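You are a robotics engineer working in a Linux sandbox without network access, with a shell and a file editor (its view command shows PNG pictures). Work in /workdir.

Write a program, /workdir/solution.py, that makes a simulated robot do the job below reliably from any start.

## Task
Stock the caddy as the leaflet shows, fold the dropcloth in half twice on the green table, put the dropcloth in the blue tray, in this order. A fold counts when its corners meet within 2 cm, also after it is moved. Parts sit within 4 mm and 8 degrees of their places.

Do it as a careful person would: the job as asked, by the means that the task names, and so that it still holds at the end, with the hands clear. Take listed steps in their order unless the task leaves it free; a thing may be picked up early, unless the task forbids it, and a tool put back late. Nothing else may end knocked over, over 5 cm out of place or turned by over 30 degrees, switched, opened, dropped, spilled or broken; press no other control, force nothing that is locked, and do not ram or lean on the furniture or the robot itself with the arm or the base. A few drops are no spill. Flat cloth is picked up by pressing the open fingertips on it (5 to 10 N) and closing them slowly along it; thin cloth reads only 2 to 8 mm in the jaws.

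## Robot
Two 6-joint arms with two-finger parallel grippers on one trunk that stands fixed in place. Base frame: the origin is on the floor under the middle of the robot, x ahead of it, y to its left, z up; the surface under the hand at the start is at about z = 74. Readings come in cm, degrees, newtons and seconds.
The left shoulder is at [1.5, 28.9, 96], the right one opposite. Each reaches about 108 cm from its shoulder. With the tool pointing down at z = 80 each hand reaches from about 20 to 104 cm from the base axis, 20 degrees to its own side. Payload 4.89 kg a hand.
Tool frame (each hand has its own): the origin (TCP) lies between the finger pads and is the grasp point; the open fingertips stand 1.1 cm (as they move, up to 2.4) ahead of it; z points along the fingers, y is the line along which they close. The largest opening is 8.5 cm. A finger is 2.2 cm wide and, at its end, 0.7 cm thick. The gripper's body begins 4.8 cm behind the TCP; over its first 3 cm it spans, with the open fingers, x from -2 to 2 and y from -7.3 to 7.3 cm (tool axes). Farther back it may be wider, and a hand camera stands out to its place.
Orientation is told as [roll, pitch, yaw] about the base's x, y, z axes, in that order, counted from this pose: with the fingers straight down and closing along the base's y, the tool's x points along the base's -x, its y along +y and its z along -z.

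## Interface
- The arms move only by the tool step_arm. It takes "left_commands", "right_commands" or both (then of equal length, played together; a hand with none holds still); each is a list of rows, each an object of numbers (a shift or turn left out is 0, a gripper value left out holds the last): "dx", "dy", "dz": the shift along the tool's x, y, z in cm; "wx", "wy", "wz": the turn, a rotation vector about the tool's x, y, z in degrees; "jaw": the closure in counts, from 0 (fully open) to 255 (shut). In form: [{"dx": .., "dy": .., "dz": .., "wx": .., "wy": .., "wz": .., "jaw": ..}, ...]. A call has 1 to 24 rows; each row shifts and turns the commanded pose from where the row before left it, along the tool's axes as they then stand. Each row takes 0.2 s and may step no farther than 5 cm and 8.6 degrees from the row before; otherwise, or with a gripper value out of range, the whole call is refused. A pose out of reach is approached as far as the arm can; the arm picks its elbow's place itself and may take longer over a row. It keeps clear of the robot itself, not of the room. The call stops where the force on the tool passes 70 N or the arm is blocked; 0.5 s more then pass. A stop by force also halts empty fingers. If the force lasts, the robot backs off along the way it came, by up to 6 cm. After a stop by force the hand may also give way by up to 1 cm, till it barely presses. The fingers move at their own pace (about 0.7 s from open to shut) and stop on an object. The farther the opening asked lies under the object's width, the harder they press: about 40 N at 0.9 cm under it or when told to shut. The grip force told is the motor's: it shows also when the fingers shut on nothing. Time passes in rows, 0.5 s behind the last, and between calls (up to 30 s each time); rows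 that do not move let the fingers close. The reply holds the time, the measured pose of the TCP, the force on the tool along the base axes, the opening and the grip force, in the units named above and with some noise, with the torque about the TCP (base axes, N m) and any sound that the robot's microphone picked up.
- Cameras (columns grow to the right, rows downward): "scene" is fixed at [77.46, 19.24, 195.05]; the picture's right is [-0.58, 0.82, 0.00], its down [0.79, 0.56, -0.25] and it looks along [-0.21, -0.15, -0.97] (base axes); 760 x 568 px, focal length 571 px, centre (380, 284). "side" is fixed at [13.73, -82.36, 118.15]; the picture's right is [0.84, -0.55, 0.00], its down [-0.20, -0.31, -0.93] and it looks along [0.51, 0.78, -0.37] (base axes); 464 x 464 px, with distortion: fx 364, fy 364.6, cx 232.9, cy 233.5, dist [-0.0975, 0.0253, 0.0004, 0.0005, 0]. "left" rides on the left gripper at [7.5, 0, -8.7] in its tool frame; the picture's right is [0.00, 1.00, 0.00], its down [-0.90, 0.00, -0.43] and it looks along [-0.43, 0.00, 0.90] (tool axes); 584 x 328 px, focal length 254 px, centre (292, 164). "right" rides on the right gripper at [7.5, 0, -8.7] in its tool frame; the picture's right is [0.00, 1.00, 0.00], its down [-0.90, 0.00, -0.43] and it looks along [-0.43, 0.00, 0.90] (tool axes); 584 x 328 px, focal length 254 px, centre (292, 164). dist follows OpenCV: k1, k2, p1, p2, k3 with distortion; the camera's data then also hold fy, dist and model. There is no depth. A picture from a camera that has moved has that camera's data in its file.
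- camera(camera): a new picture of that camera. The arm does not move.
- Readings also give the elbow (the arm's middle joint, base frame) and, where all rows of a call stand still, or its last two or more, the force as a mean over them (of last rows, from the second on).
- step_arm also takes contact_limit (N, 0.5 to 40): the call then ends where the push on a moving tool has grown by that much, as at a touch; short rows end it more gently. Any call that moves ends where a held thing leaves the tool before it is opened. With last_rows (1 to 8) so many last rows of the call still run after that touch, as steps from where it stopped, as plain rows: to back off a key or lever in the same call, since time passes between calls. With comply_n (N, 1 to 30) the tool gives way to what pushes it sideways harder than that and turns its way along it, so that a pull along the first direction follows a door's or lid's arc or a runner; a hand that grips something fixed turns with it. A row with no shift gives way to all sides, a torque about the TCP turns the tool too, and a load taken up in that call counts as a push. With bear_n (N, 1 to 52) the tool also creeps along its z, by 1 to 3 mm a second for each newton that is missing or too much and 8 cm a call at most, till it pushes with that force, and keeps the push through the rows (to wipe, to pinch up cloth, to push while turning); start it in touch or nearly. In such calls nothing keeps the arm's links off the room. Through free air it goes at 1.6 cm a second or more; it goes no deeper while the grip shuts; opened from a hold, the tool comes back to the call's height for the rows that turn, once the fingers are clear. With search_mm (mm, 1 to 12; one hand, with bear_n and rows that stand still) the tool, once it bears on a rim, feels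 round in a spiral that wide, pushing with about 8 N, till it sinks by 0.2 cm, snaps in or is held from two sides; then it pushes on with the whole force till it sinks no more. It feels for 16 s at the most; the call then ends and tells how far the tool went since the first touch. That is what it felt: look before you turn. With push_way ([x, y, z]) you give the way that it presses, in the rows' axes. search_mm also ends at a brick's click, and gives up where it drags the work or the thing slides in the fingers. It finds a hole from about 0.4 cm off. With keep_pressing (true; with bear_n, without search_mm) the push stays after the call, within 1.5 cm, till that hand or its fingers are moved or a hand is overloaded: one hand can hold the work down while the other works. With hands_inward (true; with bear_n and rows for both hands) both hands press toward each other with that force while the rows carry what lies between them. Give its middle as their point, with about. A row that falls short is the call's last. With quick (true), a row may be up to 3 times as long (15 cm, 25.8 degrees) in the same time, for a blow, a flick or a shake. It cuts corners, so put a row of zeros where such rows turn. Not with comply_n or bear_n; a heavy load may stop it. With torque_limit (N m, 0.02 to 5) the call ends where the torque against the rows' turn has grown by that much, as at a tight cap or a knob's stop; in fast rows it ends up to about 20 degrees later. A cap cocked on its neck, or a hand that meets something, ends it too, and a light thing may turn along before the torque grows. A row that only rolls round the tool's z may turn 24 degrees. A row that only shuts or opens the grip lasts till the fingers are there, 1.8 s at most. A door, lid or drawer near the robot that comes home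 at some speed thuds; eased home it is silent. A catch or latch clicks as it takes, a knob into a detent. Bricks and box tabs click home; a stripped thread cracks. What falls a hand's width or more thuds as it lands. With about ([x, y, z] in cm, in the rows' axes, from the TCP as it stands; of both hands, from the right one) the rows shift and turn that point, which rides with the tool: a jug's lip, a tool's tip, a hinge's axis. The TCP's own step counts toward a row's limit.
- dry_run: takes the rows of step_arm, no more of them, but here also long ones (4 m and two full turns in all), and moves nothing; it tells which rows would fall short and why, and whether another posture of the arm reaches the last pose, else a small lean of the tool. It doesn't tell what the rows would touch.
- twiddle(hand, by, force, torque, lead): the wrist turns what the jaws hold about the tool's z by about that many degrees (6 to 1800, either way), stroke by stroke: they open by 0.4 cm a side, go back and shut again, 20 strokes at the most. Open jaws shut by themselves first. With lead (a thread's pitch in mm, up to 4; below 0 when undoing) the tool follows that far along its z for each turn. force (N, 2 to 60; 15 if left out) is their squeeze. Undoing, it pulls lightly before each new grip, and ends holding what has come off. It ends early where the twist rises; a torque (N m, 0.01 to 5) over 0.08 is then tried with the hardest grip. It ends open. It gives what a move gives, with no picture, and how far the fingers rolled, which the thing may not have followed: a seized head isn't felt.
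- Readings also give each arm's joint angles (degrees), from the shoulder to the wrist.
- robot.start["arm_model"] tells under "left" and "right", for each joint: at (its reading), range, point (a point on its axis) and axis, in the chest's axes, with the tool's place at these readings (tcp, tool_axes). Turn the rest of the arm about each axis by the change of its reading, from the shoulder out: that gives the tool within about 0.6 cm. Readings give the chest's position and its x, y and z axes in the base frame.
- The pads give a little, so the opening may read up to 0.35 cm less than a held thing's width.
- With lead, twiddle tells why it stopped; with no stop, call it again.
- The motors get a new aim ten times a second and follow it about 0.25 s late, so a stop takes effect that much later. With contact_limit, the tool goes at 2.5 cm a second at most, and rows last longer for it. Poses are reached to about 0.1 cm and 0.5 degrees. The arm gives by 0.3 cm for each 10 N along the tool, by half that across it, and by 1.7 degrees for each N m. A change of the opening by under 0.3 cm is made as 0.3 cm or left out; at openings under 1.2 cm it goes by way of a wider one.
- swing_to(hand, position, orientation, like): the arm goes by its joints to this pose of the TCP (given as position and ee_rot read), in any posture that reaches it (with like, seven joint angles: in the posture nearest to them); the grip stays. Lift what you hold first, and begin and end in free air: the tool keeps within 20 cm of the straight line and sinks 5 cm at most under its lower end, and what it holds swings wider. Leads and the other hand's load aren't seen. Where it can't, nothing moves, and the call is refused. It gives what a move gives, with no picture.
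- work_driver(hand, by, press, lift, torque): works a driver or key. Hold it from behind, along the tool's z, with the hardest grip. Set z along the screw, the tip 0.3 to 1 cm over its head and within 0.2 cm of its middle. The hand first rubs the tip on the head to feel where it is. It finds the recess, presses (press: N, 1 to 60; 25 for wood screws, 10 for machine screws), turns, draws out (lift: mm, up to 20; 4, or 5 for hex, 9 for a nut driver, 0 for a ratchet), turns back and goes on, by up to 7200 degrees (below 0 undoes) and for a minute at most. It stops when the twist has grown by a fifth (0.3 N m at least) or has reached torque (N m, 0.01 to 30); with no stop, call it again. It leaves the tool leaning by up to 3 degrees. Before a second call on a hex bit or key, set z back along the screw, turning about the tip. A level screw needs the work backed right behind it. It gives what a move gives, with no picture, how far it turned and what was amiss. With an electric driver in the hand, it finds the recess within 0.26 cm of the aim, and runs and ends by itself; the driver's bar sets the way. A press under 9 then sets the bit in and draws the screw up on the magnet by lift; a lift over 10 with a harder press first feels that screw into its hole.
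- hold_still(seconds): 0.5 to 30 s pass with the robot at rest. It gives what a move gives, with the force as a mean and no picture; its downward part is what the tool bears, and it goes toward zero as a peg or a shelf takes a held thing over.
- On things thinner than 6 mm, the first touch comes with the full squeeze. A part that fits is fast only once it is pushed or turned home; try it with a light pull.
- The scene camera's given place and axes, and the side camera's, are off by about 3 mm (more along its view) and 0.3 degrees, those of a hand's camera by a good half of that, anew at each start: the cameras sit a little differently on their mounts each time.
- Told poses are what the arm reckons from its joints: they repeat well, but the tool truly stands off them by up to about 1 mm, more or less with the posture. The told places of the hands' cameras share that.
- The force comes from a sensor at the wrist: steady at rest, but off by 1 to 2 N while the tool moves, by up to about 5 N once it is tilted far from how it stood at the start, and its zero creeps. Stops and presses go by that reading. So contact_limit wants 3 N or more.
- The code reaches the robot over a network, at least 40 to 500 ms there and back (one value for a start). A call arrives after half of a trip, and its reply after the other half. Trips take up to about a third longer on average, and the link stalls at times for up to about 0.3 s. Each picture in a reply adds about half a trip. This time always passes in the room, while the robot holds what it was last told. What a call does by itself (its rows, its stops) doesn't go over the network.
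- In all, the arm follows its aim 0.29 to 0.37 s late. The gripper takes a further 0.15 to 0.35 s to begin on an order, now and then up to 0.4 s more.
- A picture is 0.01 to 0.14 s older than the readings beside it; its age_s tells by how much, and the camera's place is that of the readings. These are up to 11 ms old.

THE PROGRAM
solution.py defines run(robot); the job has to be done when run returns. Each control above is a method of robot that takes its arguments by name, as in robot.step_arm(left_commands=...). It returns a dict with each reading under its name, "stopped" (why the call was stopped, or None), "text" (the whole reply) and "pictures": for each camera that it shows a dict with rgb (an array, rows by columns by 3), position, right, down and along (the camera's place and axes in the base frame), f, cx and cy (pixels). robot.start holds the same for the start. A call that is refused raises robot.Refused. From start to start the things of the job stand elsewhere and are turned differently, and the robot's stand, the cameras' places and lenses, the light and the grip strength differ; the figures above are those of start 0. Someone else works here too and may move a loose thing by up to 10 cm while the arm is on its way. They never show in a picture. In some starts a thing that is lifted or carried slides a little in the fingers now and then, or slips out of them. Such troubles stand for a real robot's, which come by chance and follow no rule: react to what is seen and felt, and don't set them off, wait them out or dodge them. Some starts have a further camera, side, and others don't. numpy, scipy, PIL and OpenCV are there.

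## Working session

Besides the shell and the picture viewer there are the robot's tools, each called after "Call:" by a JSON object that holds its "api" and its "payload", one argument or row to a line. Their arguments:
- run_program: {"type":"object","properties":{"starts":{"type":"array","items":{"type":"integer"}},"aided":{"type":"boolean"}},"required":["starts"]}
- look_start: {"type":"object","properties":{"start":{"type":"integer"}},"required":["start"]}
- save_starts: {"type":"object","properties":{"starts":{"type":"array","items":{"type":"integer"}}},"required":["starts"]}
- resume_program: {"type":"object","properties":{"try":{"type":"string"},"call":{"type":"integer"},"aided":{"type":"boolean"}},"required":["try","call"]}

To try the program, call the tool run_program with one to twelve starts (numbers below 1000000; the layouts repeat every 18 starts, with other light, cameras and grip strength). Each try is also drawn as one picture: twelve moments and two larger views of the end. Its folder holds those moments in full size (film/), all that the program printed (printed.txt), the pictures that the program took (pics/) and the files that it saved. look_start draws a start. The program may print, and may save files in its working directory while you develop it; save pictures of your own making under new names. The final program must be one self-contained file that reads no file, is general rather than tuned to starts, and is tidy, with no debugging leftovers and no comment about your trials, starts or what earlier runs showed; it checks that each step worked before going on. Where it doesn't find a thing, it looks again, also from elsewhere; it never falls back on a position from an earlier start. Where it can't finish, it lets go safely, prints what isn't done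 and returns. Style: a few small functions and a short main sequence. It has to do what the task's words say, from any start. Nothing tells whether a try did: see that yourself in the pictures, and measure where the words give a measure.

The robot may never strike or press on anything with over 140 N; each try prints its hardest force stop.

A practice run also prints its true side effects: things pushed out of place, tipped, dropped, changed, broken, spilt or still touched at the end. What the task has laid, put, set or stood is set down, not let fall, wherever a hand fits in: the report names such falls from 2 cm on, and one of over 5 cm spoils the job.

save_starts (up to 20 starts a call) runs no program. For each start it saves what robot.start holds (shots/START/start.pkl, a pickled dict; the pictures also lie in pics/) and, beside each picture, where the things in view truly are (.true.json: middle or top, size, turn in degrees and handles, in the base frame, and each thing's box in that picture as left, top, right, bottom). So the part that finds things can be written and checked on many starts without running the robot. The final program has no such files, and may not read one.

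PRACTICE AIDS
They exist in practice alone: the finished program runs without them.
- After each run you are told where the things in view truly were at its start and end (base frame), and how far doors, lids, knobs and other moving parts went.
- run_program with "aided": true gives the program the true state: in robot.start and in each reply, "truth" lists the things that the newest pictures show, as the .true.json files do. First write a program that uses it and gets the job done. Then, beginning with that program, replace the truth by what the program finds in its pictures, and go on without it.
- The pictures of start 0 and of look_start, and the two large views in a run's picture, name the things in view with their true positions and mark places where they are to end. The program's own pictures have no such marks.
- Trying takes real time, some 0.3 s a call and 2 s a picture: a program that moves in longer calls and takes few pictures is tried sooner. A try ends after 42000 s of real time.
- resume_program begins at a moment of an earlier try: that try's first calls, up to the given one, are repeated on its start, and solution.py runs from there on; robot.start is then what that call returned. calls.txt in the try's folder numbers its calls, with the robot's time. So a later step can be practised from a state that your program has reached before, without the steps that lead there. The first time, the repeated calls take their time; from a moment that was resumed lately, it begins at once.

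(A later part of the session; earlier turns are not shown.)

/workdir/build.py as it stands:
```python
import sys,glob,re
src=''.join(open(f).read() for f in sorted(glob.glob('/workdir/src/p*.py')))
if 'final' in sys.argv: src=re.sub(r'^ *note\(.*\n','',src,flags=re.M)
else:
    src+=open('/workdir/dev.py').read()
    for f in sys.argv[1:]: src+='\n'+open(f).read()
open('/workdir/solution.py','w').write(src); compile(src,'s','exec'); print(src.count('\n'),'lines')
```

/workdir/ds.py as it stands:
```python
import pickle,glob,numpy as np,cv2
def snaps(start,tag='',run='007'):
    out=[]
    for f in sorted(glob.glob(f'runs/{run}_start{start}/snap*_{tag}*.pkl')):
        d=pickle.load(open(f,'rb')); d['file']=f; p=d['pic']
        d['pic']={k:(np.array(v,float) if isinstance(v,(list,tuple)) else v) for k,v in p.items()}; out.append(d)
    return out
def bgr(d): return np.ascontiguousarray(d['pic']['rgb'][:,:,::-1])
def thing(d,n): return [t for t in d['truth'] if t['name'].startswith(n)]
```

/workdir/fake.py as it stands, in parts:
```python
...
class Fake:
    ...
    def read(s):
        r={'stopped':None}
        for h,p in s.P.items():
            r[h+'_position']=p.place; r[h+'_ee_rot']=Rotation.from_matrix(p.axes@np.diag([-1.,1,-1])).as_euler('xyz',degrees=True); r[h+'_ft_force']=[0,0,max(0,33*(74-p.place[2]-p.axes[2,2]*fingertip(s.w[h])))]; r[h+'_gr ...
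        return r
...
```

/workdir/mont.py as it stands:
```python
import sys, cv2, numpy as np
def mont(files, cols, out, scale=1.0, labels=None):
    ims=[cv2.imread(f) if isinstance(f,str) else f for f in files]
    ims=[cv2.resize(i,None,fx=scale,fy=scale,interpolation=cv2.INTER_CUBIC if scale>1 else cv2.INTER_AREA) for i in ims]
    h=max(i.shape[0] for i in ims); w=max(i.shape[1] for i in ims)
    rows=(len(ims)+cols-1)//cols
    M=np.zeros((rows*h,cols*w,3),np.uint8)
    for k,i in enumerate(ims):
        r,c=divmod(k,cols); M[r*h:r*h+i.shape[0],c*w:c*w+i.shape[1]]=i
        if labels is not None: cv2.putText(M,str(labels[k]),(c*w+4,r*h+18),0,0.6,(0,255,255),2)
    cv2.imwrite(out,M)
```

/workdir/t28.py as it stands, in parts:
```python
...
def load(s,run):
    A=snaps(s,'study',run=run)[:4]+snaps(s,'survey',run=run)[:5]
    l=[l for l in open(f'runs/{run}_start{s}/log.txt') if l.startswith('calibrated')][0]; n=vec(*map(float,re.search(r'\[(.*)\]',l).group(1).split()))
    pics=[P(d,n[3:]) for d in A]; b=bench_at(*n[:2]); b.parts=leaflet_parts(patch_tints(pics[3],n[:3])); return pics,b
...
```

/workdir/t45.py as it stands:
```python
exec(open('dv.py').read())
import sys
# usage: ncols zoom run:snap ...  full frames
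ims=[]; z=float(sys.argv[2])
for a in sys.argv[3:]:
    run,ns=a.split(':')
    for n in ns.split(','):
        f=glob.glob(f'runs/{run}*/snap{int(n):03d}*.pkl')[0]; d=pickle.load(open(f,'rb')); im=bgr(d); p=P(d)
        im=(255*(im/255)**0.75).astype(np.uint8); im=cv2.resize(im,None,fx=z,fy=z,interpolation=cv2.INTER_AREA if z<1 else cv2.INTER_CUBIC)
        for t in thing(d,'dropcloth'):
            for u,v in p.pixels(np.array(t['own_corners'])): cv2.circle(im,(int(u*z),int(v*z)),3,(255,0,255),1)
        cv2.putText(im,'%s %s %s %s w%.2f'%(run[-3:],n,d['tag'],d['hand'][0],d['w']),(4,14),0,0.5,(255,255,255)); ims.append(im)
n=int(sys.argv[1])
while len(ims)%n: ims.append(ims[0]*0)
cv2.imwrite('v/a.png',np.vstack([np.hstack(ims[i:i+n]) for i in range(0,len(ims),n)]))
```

```bash
cd /workdir; grep -v "^CLOTH\|snap" runs/022*/log.txt | cut -c1-170 | head -16; python3 t45.py 2 1.1 022:1,2,3,4 021:2,3
```

```text
  > take_hold l 11 [41.21, 3.16, 77.18] [-2.2, -0.1, -0.2] F [0.7, 2.0, 1.0] w 6.95 0.1 t 652.5 27 
 
  > take_hold l 5 [41.25, 3.09, 75.78] [-2.4, -0.2, -0.2] F [0.2, 2.6, 5.5] w 6.99 1.2 t 655.4 49 
  > play l 3 [41.25, 3.12, 75.77] [-2.5, -0.2, -0.2] F [0.0, 1.4, 8.2] w 6.99 2.0 t 657.1 75 
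  > play l 3 [41.26, 3.13, 75.73] [-2.6, -0.2, -0.2] F [-0.4, 2.0, 11.1] w 7.03 3.8 t 658.8 102 
  > play l 16 [41.3, -0.31, 76.67] [-2.2, -0.4, -0.1] F [0.6, 6.4, 14.0] w 1.36 44.2 t 664.1 202 
  > take_hold l 3 [41.19, -0.35, 78.71] [-2.2, -0.2, -0.1] F [1.2, 2.4, 0.0] w 1.32 41.1 t 666.1 234 
PINCH ((l [41.2  2.9] 0.00 1.32 41.10)) 
  > lead l 9 [41.13, 2.99, 105.46] [0.0, 0.1, -0.2] F [1.1, 2.2, -0.9] w 1.32 40.9 t 669.9 266 
  > lead l 16 [27.38, 53.73, 99.66] [-11.4, -9.3, -100.2] F [0.7, 1.9, 1.1] w 0.32 44.3 t 675.7 318 
  > lead l 5 [36.36, 51.34, 94.4] [-0.3, 0.0, -101.0] F [0.0, 2.4, 0.2] w 0.32 44.1 t 678.7 344 
  > lead l 12 [57.42, 47.23, 77.8] [-0.4, 0.0, -101.0] F [0.2, 1.8, 2.6] w 0.36 44.0 t 683.0 393 
RELEASE ((l [57.53 47.29] 1.30 0.36))
  > let_go_of_cloth l 1 [57.42, 47.26, 77.65] [-0.4, 0.0, -101.0] F [0.5, 2.4, 0.7] w 3.15 0.0 t 685.4 417 
  > let_go_of_cloth l 8 [57.47, 47.27, 94.4] [-0.4, 0.0, -101.0] F [0.5, 1.9, 0.4] w 4.56 0.0 t 688.5 435 
  > look_down l 13 [54.76, 49.03, 108.49] [-0.3, 15.3, -0.2] F [1.2, 2.0, 0.4] w 1.45 0.1 t 692.8 444 
```

View /workdir/v/a.png

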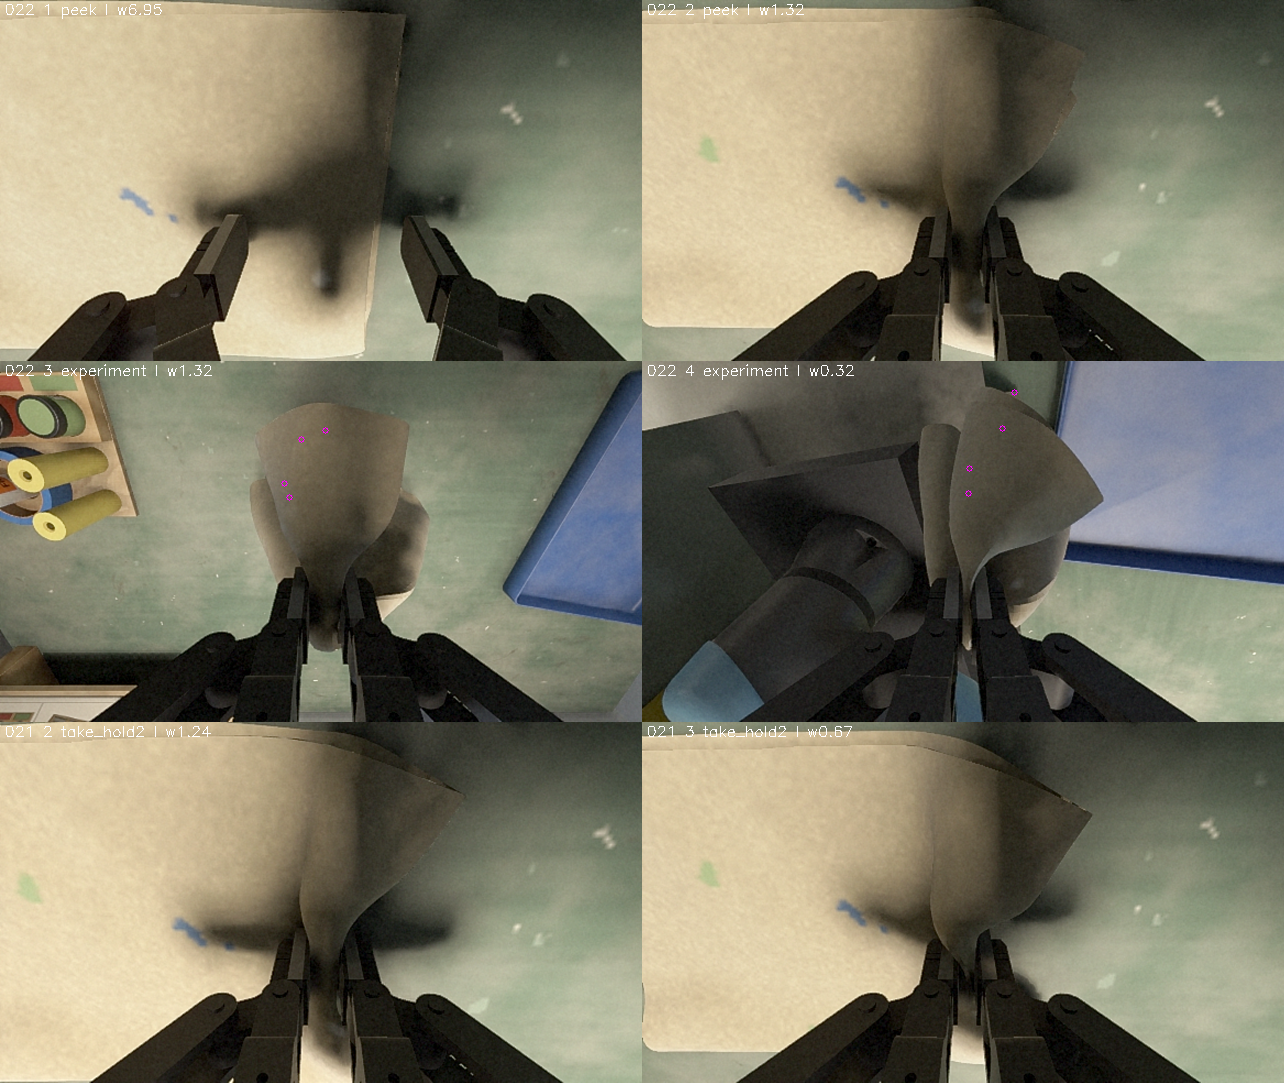

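```bash
cd /workdir && grep -h "PINCH\|RELEASE" runs/019*/log.txt runs/020*/log.txt | cut -c1-170; cat runs/020*/printed.txt | cut -c1-200; tail -8 runs/019*/printed.txt | cut -c1-200; grep -h "  >" runs/021*/log.txt | cut -c1-150 | head -9; cat > t49.py <<'E'
exec(open('dv.py').read())
import sys
ims=[]
for a in sys.argv[1:]:
    run,ns=a.split(':')
    for n in ns.split(','):
        d=pickle.load(open(glob.glob(f'runs/{run}*/snap{int(n):03d}*.pkl')[0],'rb')); im=bgr(d)[120:328,202:382]
        im=cv2.resize((255*(im/255)**0.45).astype(np.uint8),None,fx=2.2,fy=2.2,interpolation=cv2.INTER_CUBIC); cv2.putText(im,'%s %s w%.2f'%(run,n,d['w']),(4,14),0,0.5,(255,255,255)); ims.append(im)
while len(ims)%4: ims.append(ims[0]*0)
cv2.imwrite('v/a.png',np.vstack([np.hstack(ims[i:i+4]) for i in range(0,len(ims),4)]))
E
python3 t49.py 022:2,3,4,5 021:2,3,6,8
```

```text
PINCH ((l [62.56 25.62] [1.   0.04] 0.23 44.10) (r [63.8  -4.89] [1.   0.04] 0.23 43.50))
RELEASE ((l [61.6  18.46] 1.20 0.23) (r [ 61.6  -12.46] 1.20 0.23))
PINCH ((l [61.13  3.05] [ 0.01 -1.  ] 0.23 44.20) (r [39.55  2.85] [ 0.01 -1.  ] 0.61 5.80))
RELEASE ((l [48.75  3.99] 1.20 0.23) (r [ 48.75 -17.99] 1.20 0.61))
PINCH ((l [41.18  2.1 ] [ 0.01 -1.  ] 0.36 43.90))
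pressed z 76.29 F 23.3
closed w 0.71 g 6 F 44.2 
lifted w 0.67 (34.1 -19.3 0.1) (33.2 -18.5 0.1) (33.0 -18.4 0.3) (33.1 -17.7 0.7) nearest [1.2  0.3  0.3  0.81] max 2.0
drawn (35.6 -14.6 0.2) (34.6 -14.0 0.6) (31.6 -9.5 0.1) (31.8 -8.8 0.5) nearest [1.23 1.23 0.83 0.83] max 6.9
F1 (37.7 -14.9 0.2) (38.1 -14.8 0.1) (37.9 20.4 0.1) (37.7 20.6 0.3) nearest [0.42 0.42 0.35 0.35] max 35.5
F2 (33.8 -19.9 0.1) (32.9 -19.1 0.1) (32.8 -19.7 0.2) (32.8 -19.8 0.5) nearest [1.02 0.62 0.32 0.32] max 1.2
C (50.4 27.3 0.2) (49.7 28.6 0.3) (40.7 39.1 3.9) (40.6 39.5 3.6) nearest [1.48 1.48 0.51 0.51] max 16.0
  > take_hold2 l 11 [41.24, 3.14, 77.15] [-2.5, -0.1, -0.2] F [0.9, 1.6, 0.8] w 6.95 0.1 t 651.9 22 
  > take_hold2 l 5 [41.23, 3.17, 75.78] [-2.6, -0.1, -0.2] F [0.3, 2.8, 4.1] w 6.99 0.3 t 654.3 42 
  > nudge l 3 [41.24, 3.15, 75.76] [-2.5, -0.1, -0.1] F [-1.4, 3.2, 8.3] w 7.03 2.4 t 656.0 70 
  > nudge l 3 [41.24, 3.14, 75.75] [-2.3, -0.1, -0.1] F [-2.0, 3.6, 10.6] w 7.03 3.8 t 657.6 92 
  > take_hold2 l 16 [41.26, 0.0, 76.66] [-2.5, -0.4, -0.3] F [0.8, 6.3, 13.9] w 1.24 40.9 t 663.5 191 
  > take_hold2 l 3 [41.21, -0.05, 78.65] [-2.4, -0.2, -0.2] F [0.9, 2.1, -0.2] w 0.67 36.4 t 666.8 244 
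  > lead l 4 [41.22, 7.81, 79.92] [0.0, 0.0, -3.4] F [0.3, 1.0, 0.3] w 0.67 36.7 t 669.6 283 
  > lead l 11 [45.16, 33.35, 82.92] [-0.3, 0.2, -11.0] F [0.3, 2.2, -0.2] w 0.67 37.5 t 673.8 346 
  > lead l 4 [46.73, 41.27, 82.91] [-0.3, 0.2, -11.0] F [0.4, 1.3, 0.6] w 0.67 36.9 t 676.6 391 
```

View /workdir/v/a.png

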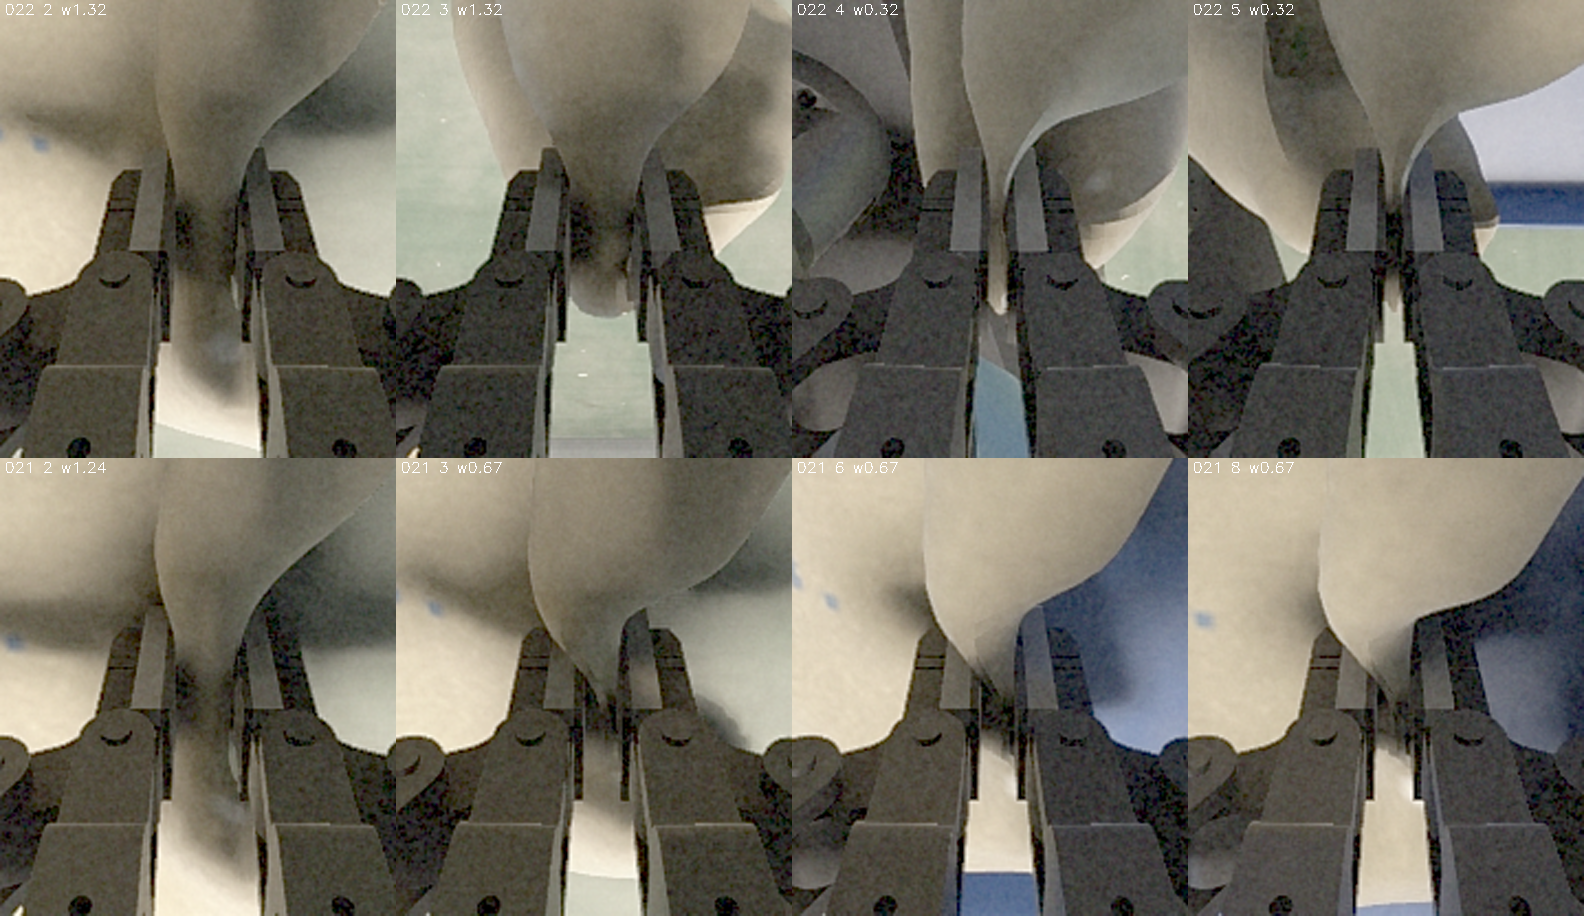

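```bash
cd /workdir && grep -h "^CLOTH" runs/019*/log.txt | cut -c1-175; grep -h "snap" runs/019*/log.txt | tr '\n' ';' | cut -c1-900; sed -n 1,200p runs/019*/calls.txt | tail -50 | cut -c1-70 | tr '\n' ';' | cut -c1-2500
```

```text
CLOTH pinched ((40.70 -8.80 74.10) (73.70 -6.10 74.30) (75.00 28.60 74.30) (39.00 26.80 74.10)) 0.79 78.10 sides [33.11 34.72 36.05 35.64] diag [50.75 47.82]
CLOTH hung ((18.50 -14.40 77.80) (19.30 -14.10 78.30) (19.60 20.60 78.40) (17.70 20.70 78.10)) 0.08 103.80 sides [ 0.99 34.7   1.93 35.11] diag [35.02 34.84]
CLOTH stage ((19.30 -14.50 63.80) (20.30 -14.10 64.40) (20.70 20.60 64.40) (18.80 20.70 64.00)) 0.07 89.80 sides [ 1.23 34.7   1.94 35.2 ] diag [35.13 34.83]
CLOTH stage ((34.10 -14.90 74.20) (34.50 -14.80 74.10) (34.30 20.40 74.10) (34.10 20.60 74.30)) 0.49 78.40 sides [ 0.42 35.2   0.35 35.5 ] diag [35.3 35.4]
CLOTH stage ((37.70 -14.90 74.20) (38.10 -14.80 74.10) (37.90 20.40 74.10) (37.70 20.60 74.30)) 0.49 76.90 sides [ 0.42 35.2   0.35 35.5 ] diag [35.3 35.4]
CLOTH seen ((37.70 -14.90 74.20) (38.10 -14.80 74.10) (37.90 20.40 74.10) (37.70 20.60 74.30)) 0.51 74.70 sides [ 0.42 35.2   0.35 35.5 ] diag [35.3 35.4]
CLOTH F1 ((37.70 -14.90 74.20) (38.10 -14.80 74.10) (37.90 20.40 74.10) (37.70 20.60 74.30)) 0.51 74.70 sides [ 0.42 35.2   0.35 35.5 ] diag [35.3 35.4]
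CLOTH pinched ((38.10 -12.80 74.20) (38.40 -12.80 74.10) (37.90 18.40 74.10) (37.70 18.60 74.30)) 0.45 78.20 sides [ 0.32 31.2   0.35 31.4 ] diag [31.2  31.41]
CLOTH hung ((20.10 -18.90 78.50) (20.10 -18.70 78.20) (20.00 -19.50 78.10) (19.20 -19.40 78.30)) 0.07 96.00 sides [0.36 0.81 0.83 1.05] diag [0.73 1.14]
CLOTH stage ((19.60 -18.90 64.50) (19.60 -18.60 64.10) (19.50 -19.50 64.00) (18.70 -19.40 64.30)) 0.07 82.00 sides [0.5  0.91 0.86 1.05] diag [0.79 1.22]
CLOTH stage ((30.50 -19.90 74.10) (29.60 -19.10 74.10) (29.50 -19.80 74.20) (29.40 -19.90 74.50)) 0.24 78.40 sides [1.2  0.71 0.33 1.17] diag [1.01 0.92]
CLOTH stage ((33.80 -19.90 74.10) (32.90 -19.00 74.10) (32.80 -19.70 74.20) (32.80 -19.80 74.50)) 0.25 76.90 sides [1.27 0.71 0.32 1.08] diag [1.02 0.9 ]
CLOTH seen ((33.80 -19.90 74.10) (32.90 -19.10 74.10) (32.80 -19.70 74.20) (32.80 -19.80 74.50)) 0.26 76.40 sides [1.2  0.62 0.32 1.08] diag [1.02 0.81]
CLOTH F2 ((33.80 -19.90 74.10) (32.90 -19.10 74.10) (32.80 -19.70 74.20) (32.80 -19.80 74.50)) 0.26 76.40 sides [1.2  0.62 0.32 1.08] diag [1.02 0.81]
CLOTH pinched ((34.10 -19.20 74.20) (33.20 -18.40 74.20) (32.70 -17.80 74.50) (32.90 -17.40 74.80)) 0.25 78.30 sides [1.2  0.84 0.54 2.24] diag [2.  1.2]
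CLOTH hung ((34.80 -17.60 74.20) (33.80 -16.90 74.60) (32.40 -14.50 74.30) (32.50 -14.00 74.60)) 0.26 79.10 sides [1.28 2.79 0.59 4.29] diag [3.92 3.18]
CLOTH stage ((41.00 7.80 74.20) (39.90 8.30 74.60) (36.20 16.00 74.40) (36.40 16.40 74.60)) 0.26 82.20 sides [1.27 8.55 0.49 9.76] diag [9.5  8.82]
CLOTH stage ((43.90 12.80 74.20) (43.00 13.30 74.50) (37.30 23.80 74.40) (37.40 24.20 74.70)) 0.26 82.40 sides [ 1.07 11.95  0.51 13.13] diag [12.83 12.26]
CLOTH stage ((48.70 22.00 74.20) (48.20 23.20 74.80) (39.10 34.70 76.60) (39.00 34.70 77.80)) 0.27 80.30 sides [ 1.43 14.77  1.2  16.38] diag [16.1  15.03]
CLOTH stage ((50.40 27.30 74.20) (49.70 28.60 74.30) (40.70 39.10 77.90) (40.60 39.50 77.60)) 0.27 79.40 sides [ 1.48 14.29  0.51 16.01] diag [15.72 14.58]
CLOTH C ((50.40 27.30 74.20) (49.70 28.60 74.30) (40.70 39.10 77.90) (40.60 39.50 77.60)) 0.27 78.90 sides [ 1.48 14.29  0.51 16.01] diag [15.72 14.58]
  snap 1 take_hold l;  snap 2 take_hold r;  snap 3 take_hold l;  snap 4 take_hold r;  snap 5 handle l;  snap 6 handle r;  snap 7 handle l;  snap 8 handle r;  snap 9 handle l;  snap 10 handle r;  snap 11 handle l;  snap 12 handle r;  snap 13 look_down l;  snap 14 look_down r;  snap 15 take_hold l;  snap 16 take_hold r;  snap 17 take_hold l;  snap 18 take_hold r;  snap 19 handle l;  snap 20 handle r;  snap 21 handle l;  snap 22 handle r;  snap 23 handle l;  snap 24 handle r;  snap 25 handle l;  snap 26 handle r;  snap 27 look_down l;  snap 28 look_down r;  snap 29 take_hold l;  snap 30 take_hold l;  snap 31 handle l;  snap 32 handle l;  snap 33 handle l;  snap 34 handle l;  snap 35 handle l;  snap 36 look_down l;
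151 215.4 s dry_run;152 216.7 s step_arm;153 217.0 s dry_run;154 221.7 s step_arm;155 222.1 s camera;156 224.8 s step_arm;157 225.2 s dry_run;158 227.9 s step_arm;159 228.4 s dry_run;160 228.7 s dry_run;161 231.7 s step_arm;162 232.0 s camera;163 232.8 s dry_run;164 235.2 s step_arm;165 235.6 s dry_run;166 241.0 s step_arm;167 242.5 s step_arm;168 242.9 s dry_run;169 245.0 s step_arm;170 245.3 s camera;171 245.9 s dry_run;172 246.2 s dry_run;173 248.3 s step_arm;174 248.7 s camera;175 249.3 s dry_run;176 249.7 s dry_run;177 250.1 s dry_run;178 251.3 s step_arm;179 251.7 s dry_run;180 257.5 s step_arm;181 257.9 s camera;182 260.6 s step_arm;183 261.0 s dry_run;184 263.6 s step_arm;185 264.1 s dry_run;186 264.5 s dry_run;187 267.0 s step_arm;188 267.3 s camera;189 268.1 s dry_run;190 270.5 s step_arm;191 270.9 s dry_run;192 274.4 s step_arm;193 276.1 s step_arm;194 276.4 s dry_run;195 278.7 s step_arm;196 279.1 s camera;197 279.6 s dry_run;198 280.0 s dry_run;199 281.9 s step_arm;200 282.2 s camera;
```

```bash
cd /workdir && wc -l src/*.py x*.py build.py
```

```text
  272 src/p1_core.py
  151 src/p2_vision.py
  171 src/p3_parts.py
  357 src/p4_stock.py
  149 src/p5_sheet.py
  497 src/p6_cloth.py
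    8 src/p9_main.py
   42 x1.py
   67 x2.py
   17 x3.py
   11 x4.py
   26 x5.py
   25 xc.py
    7 build.py
 1800 total
```

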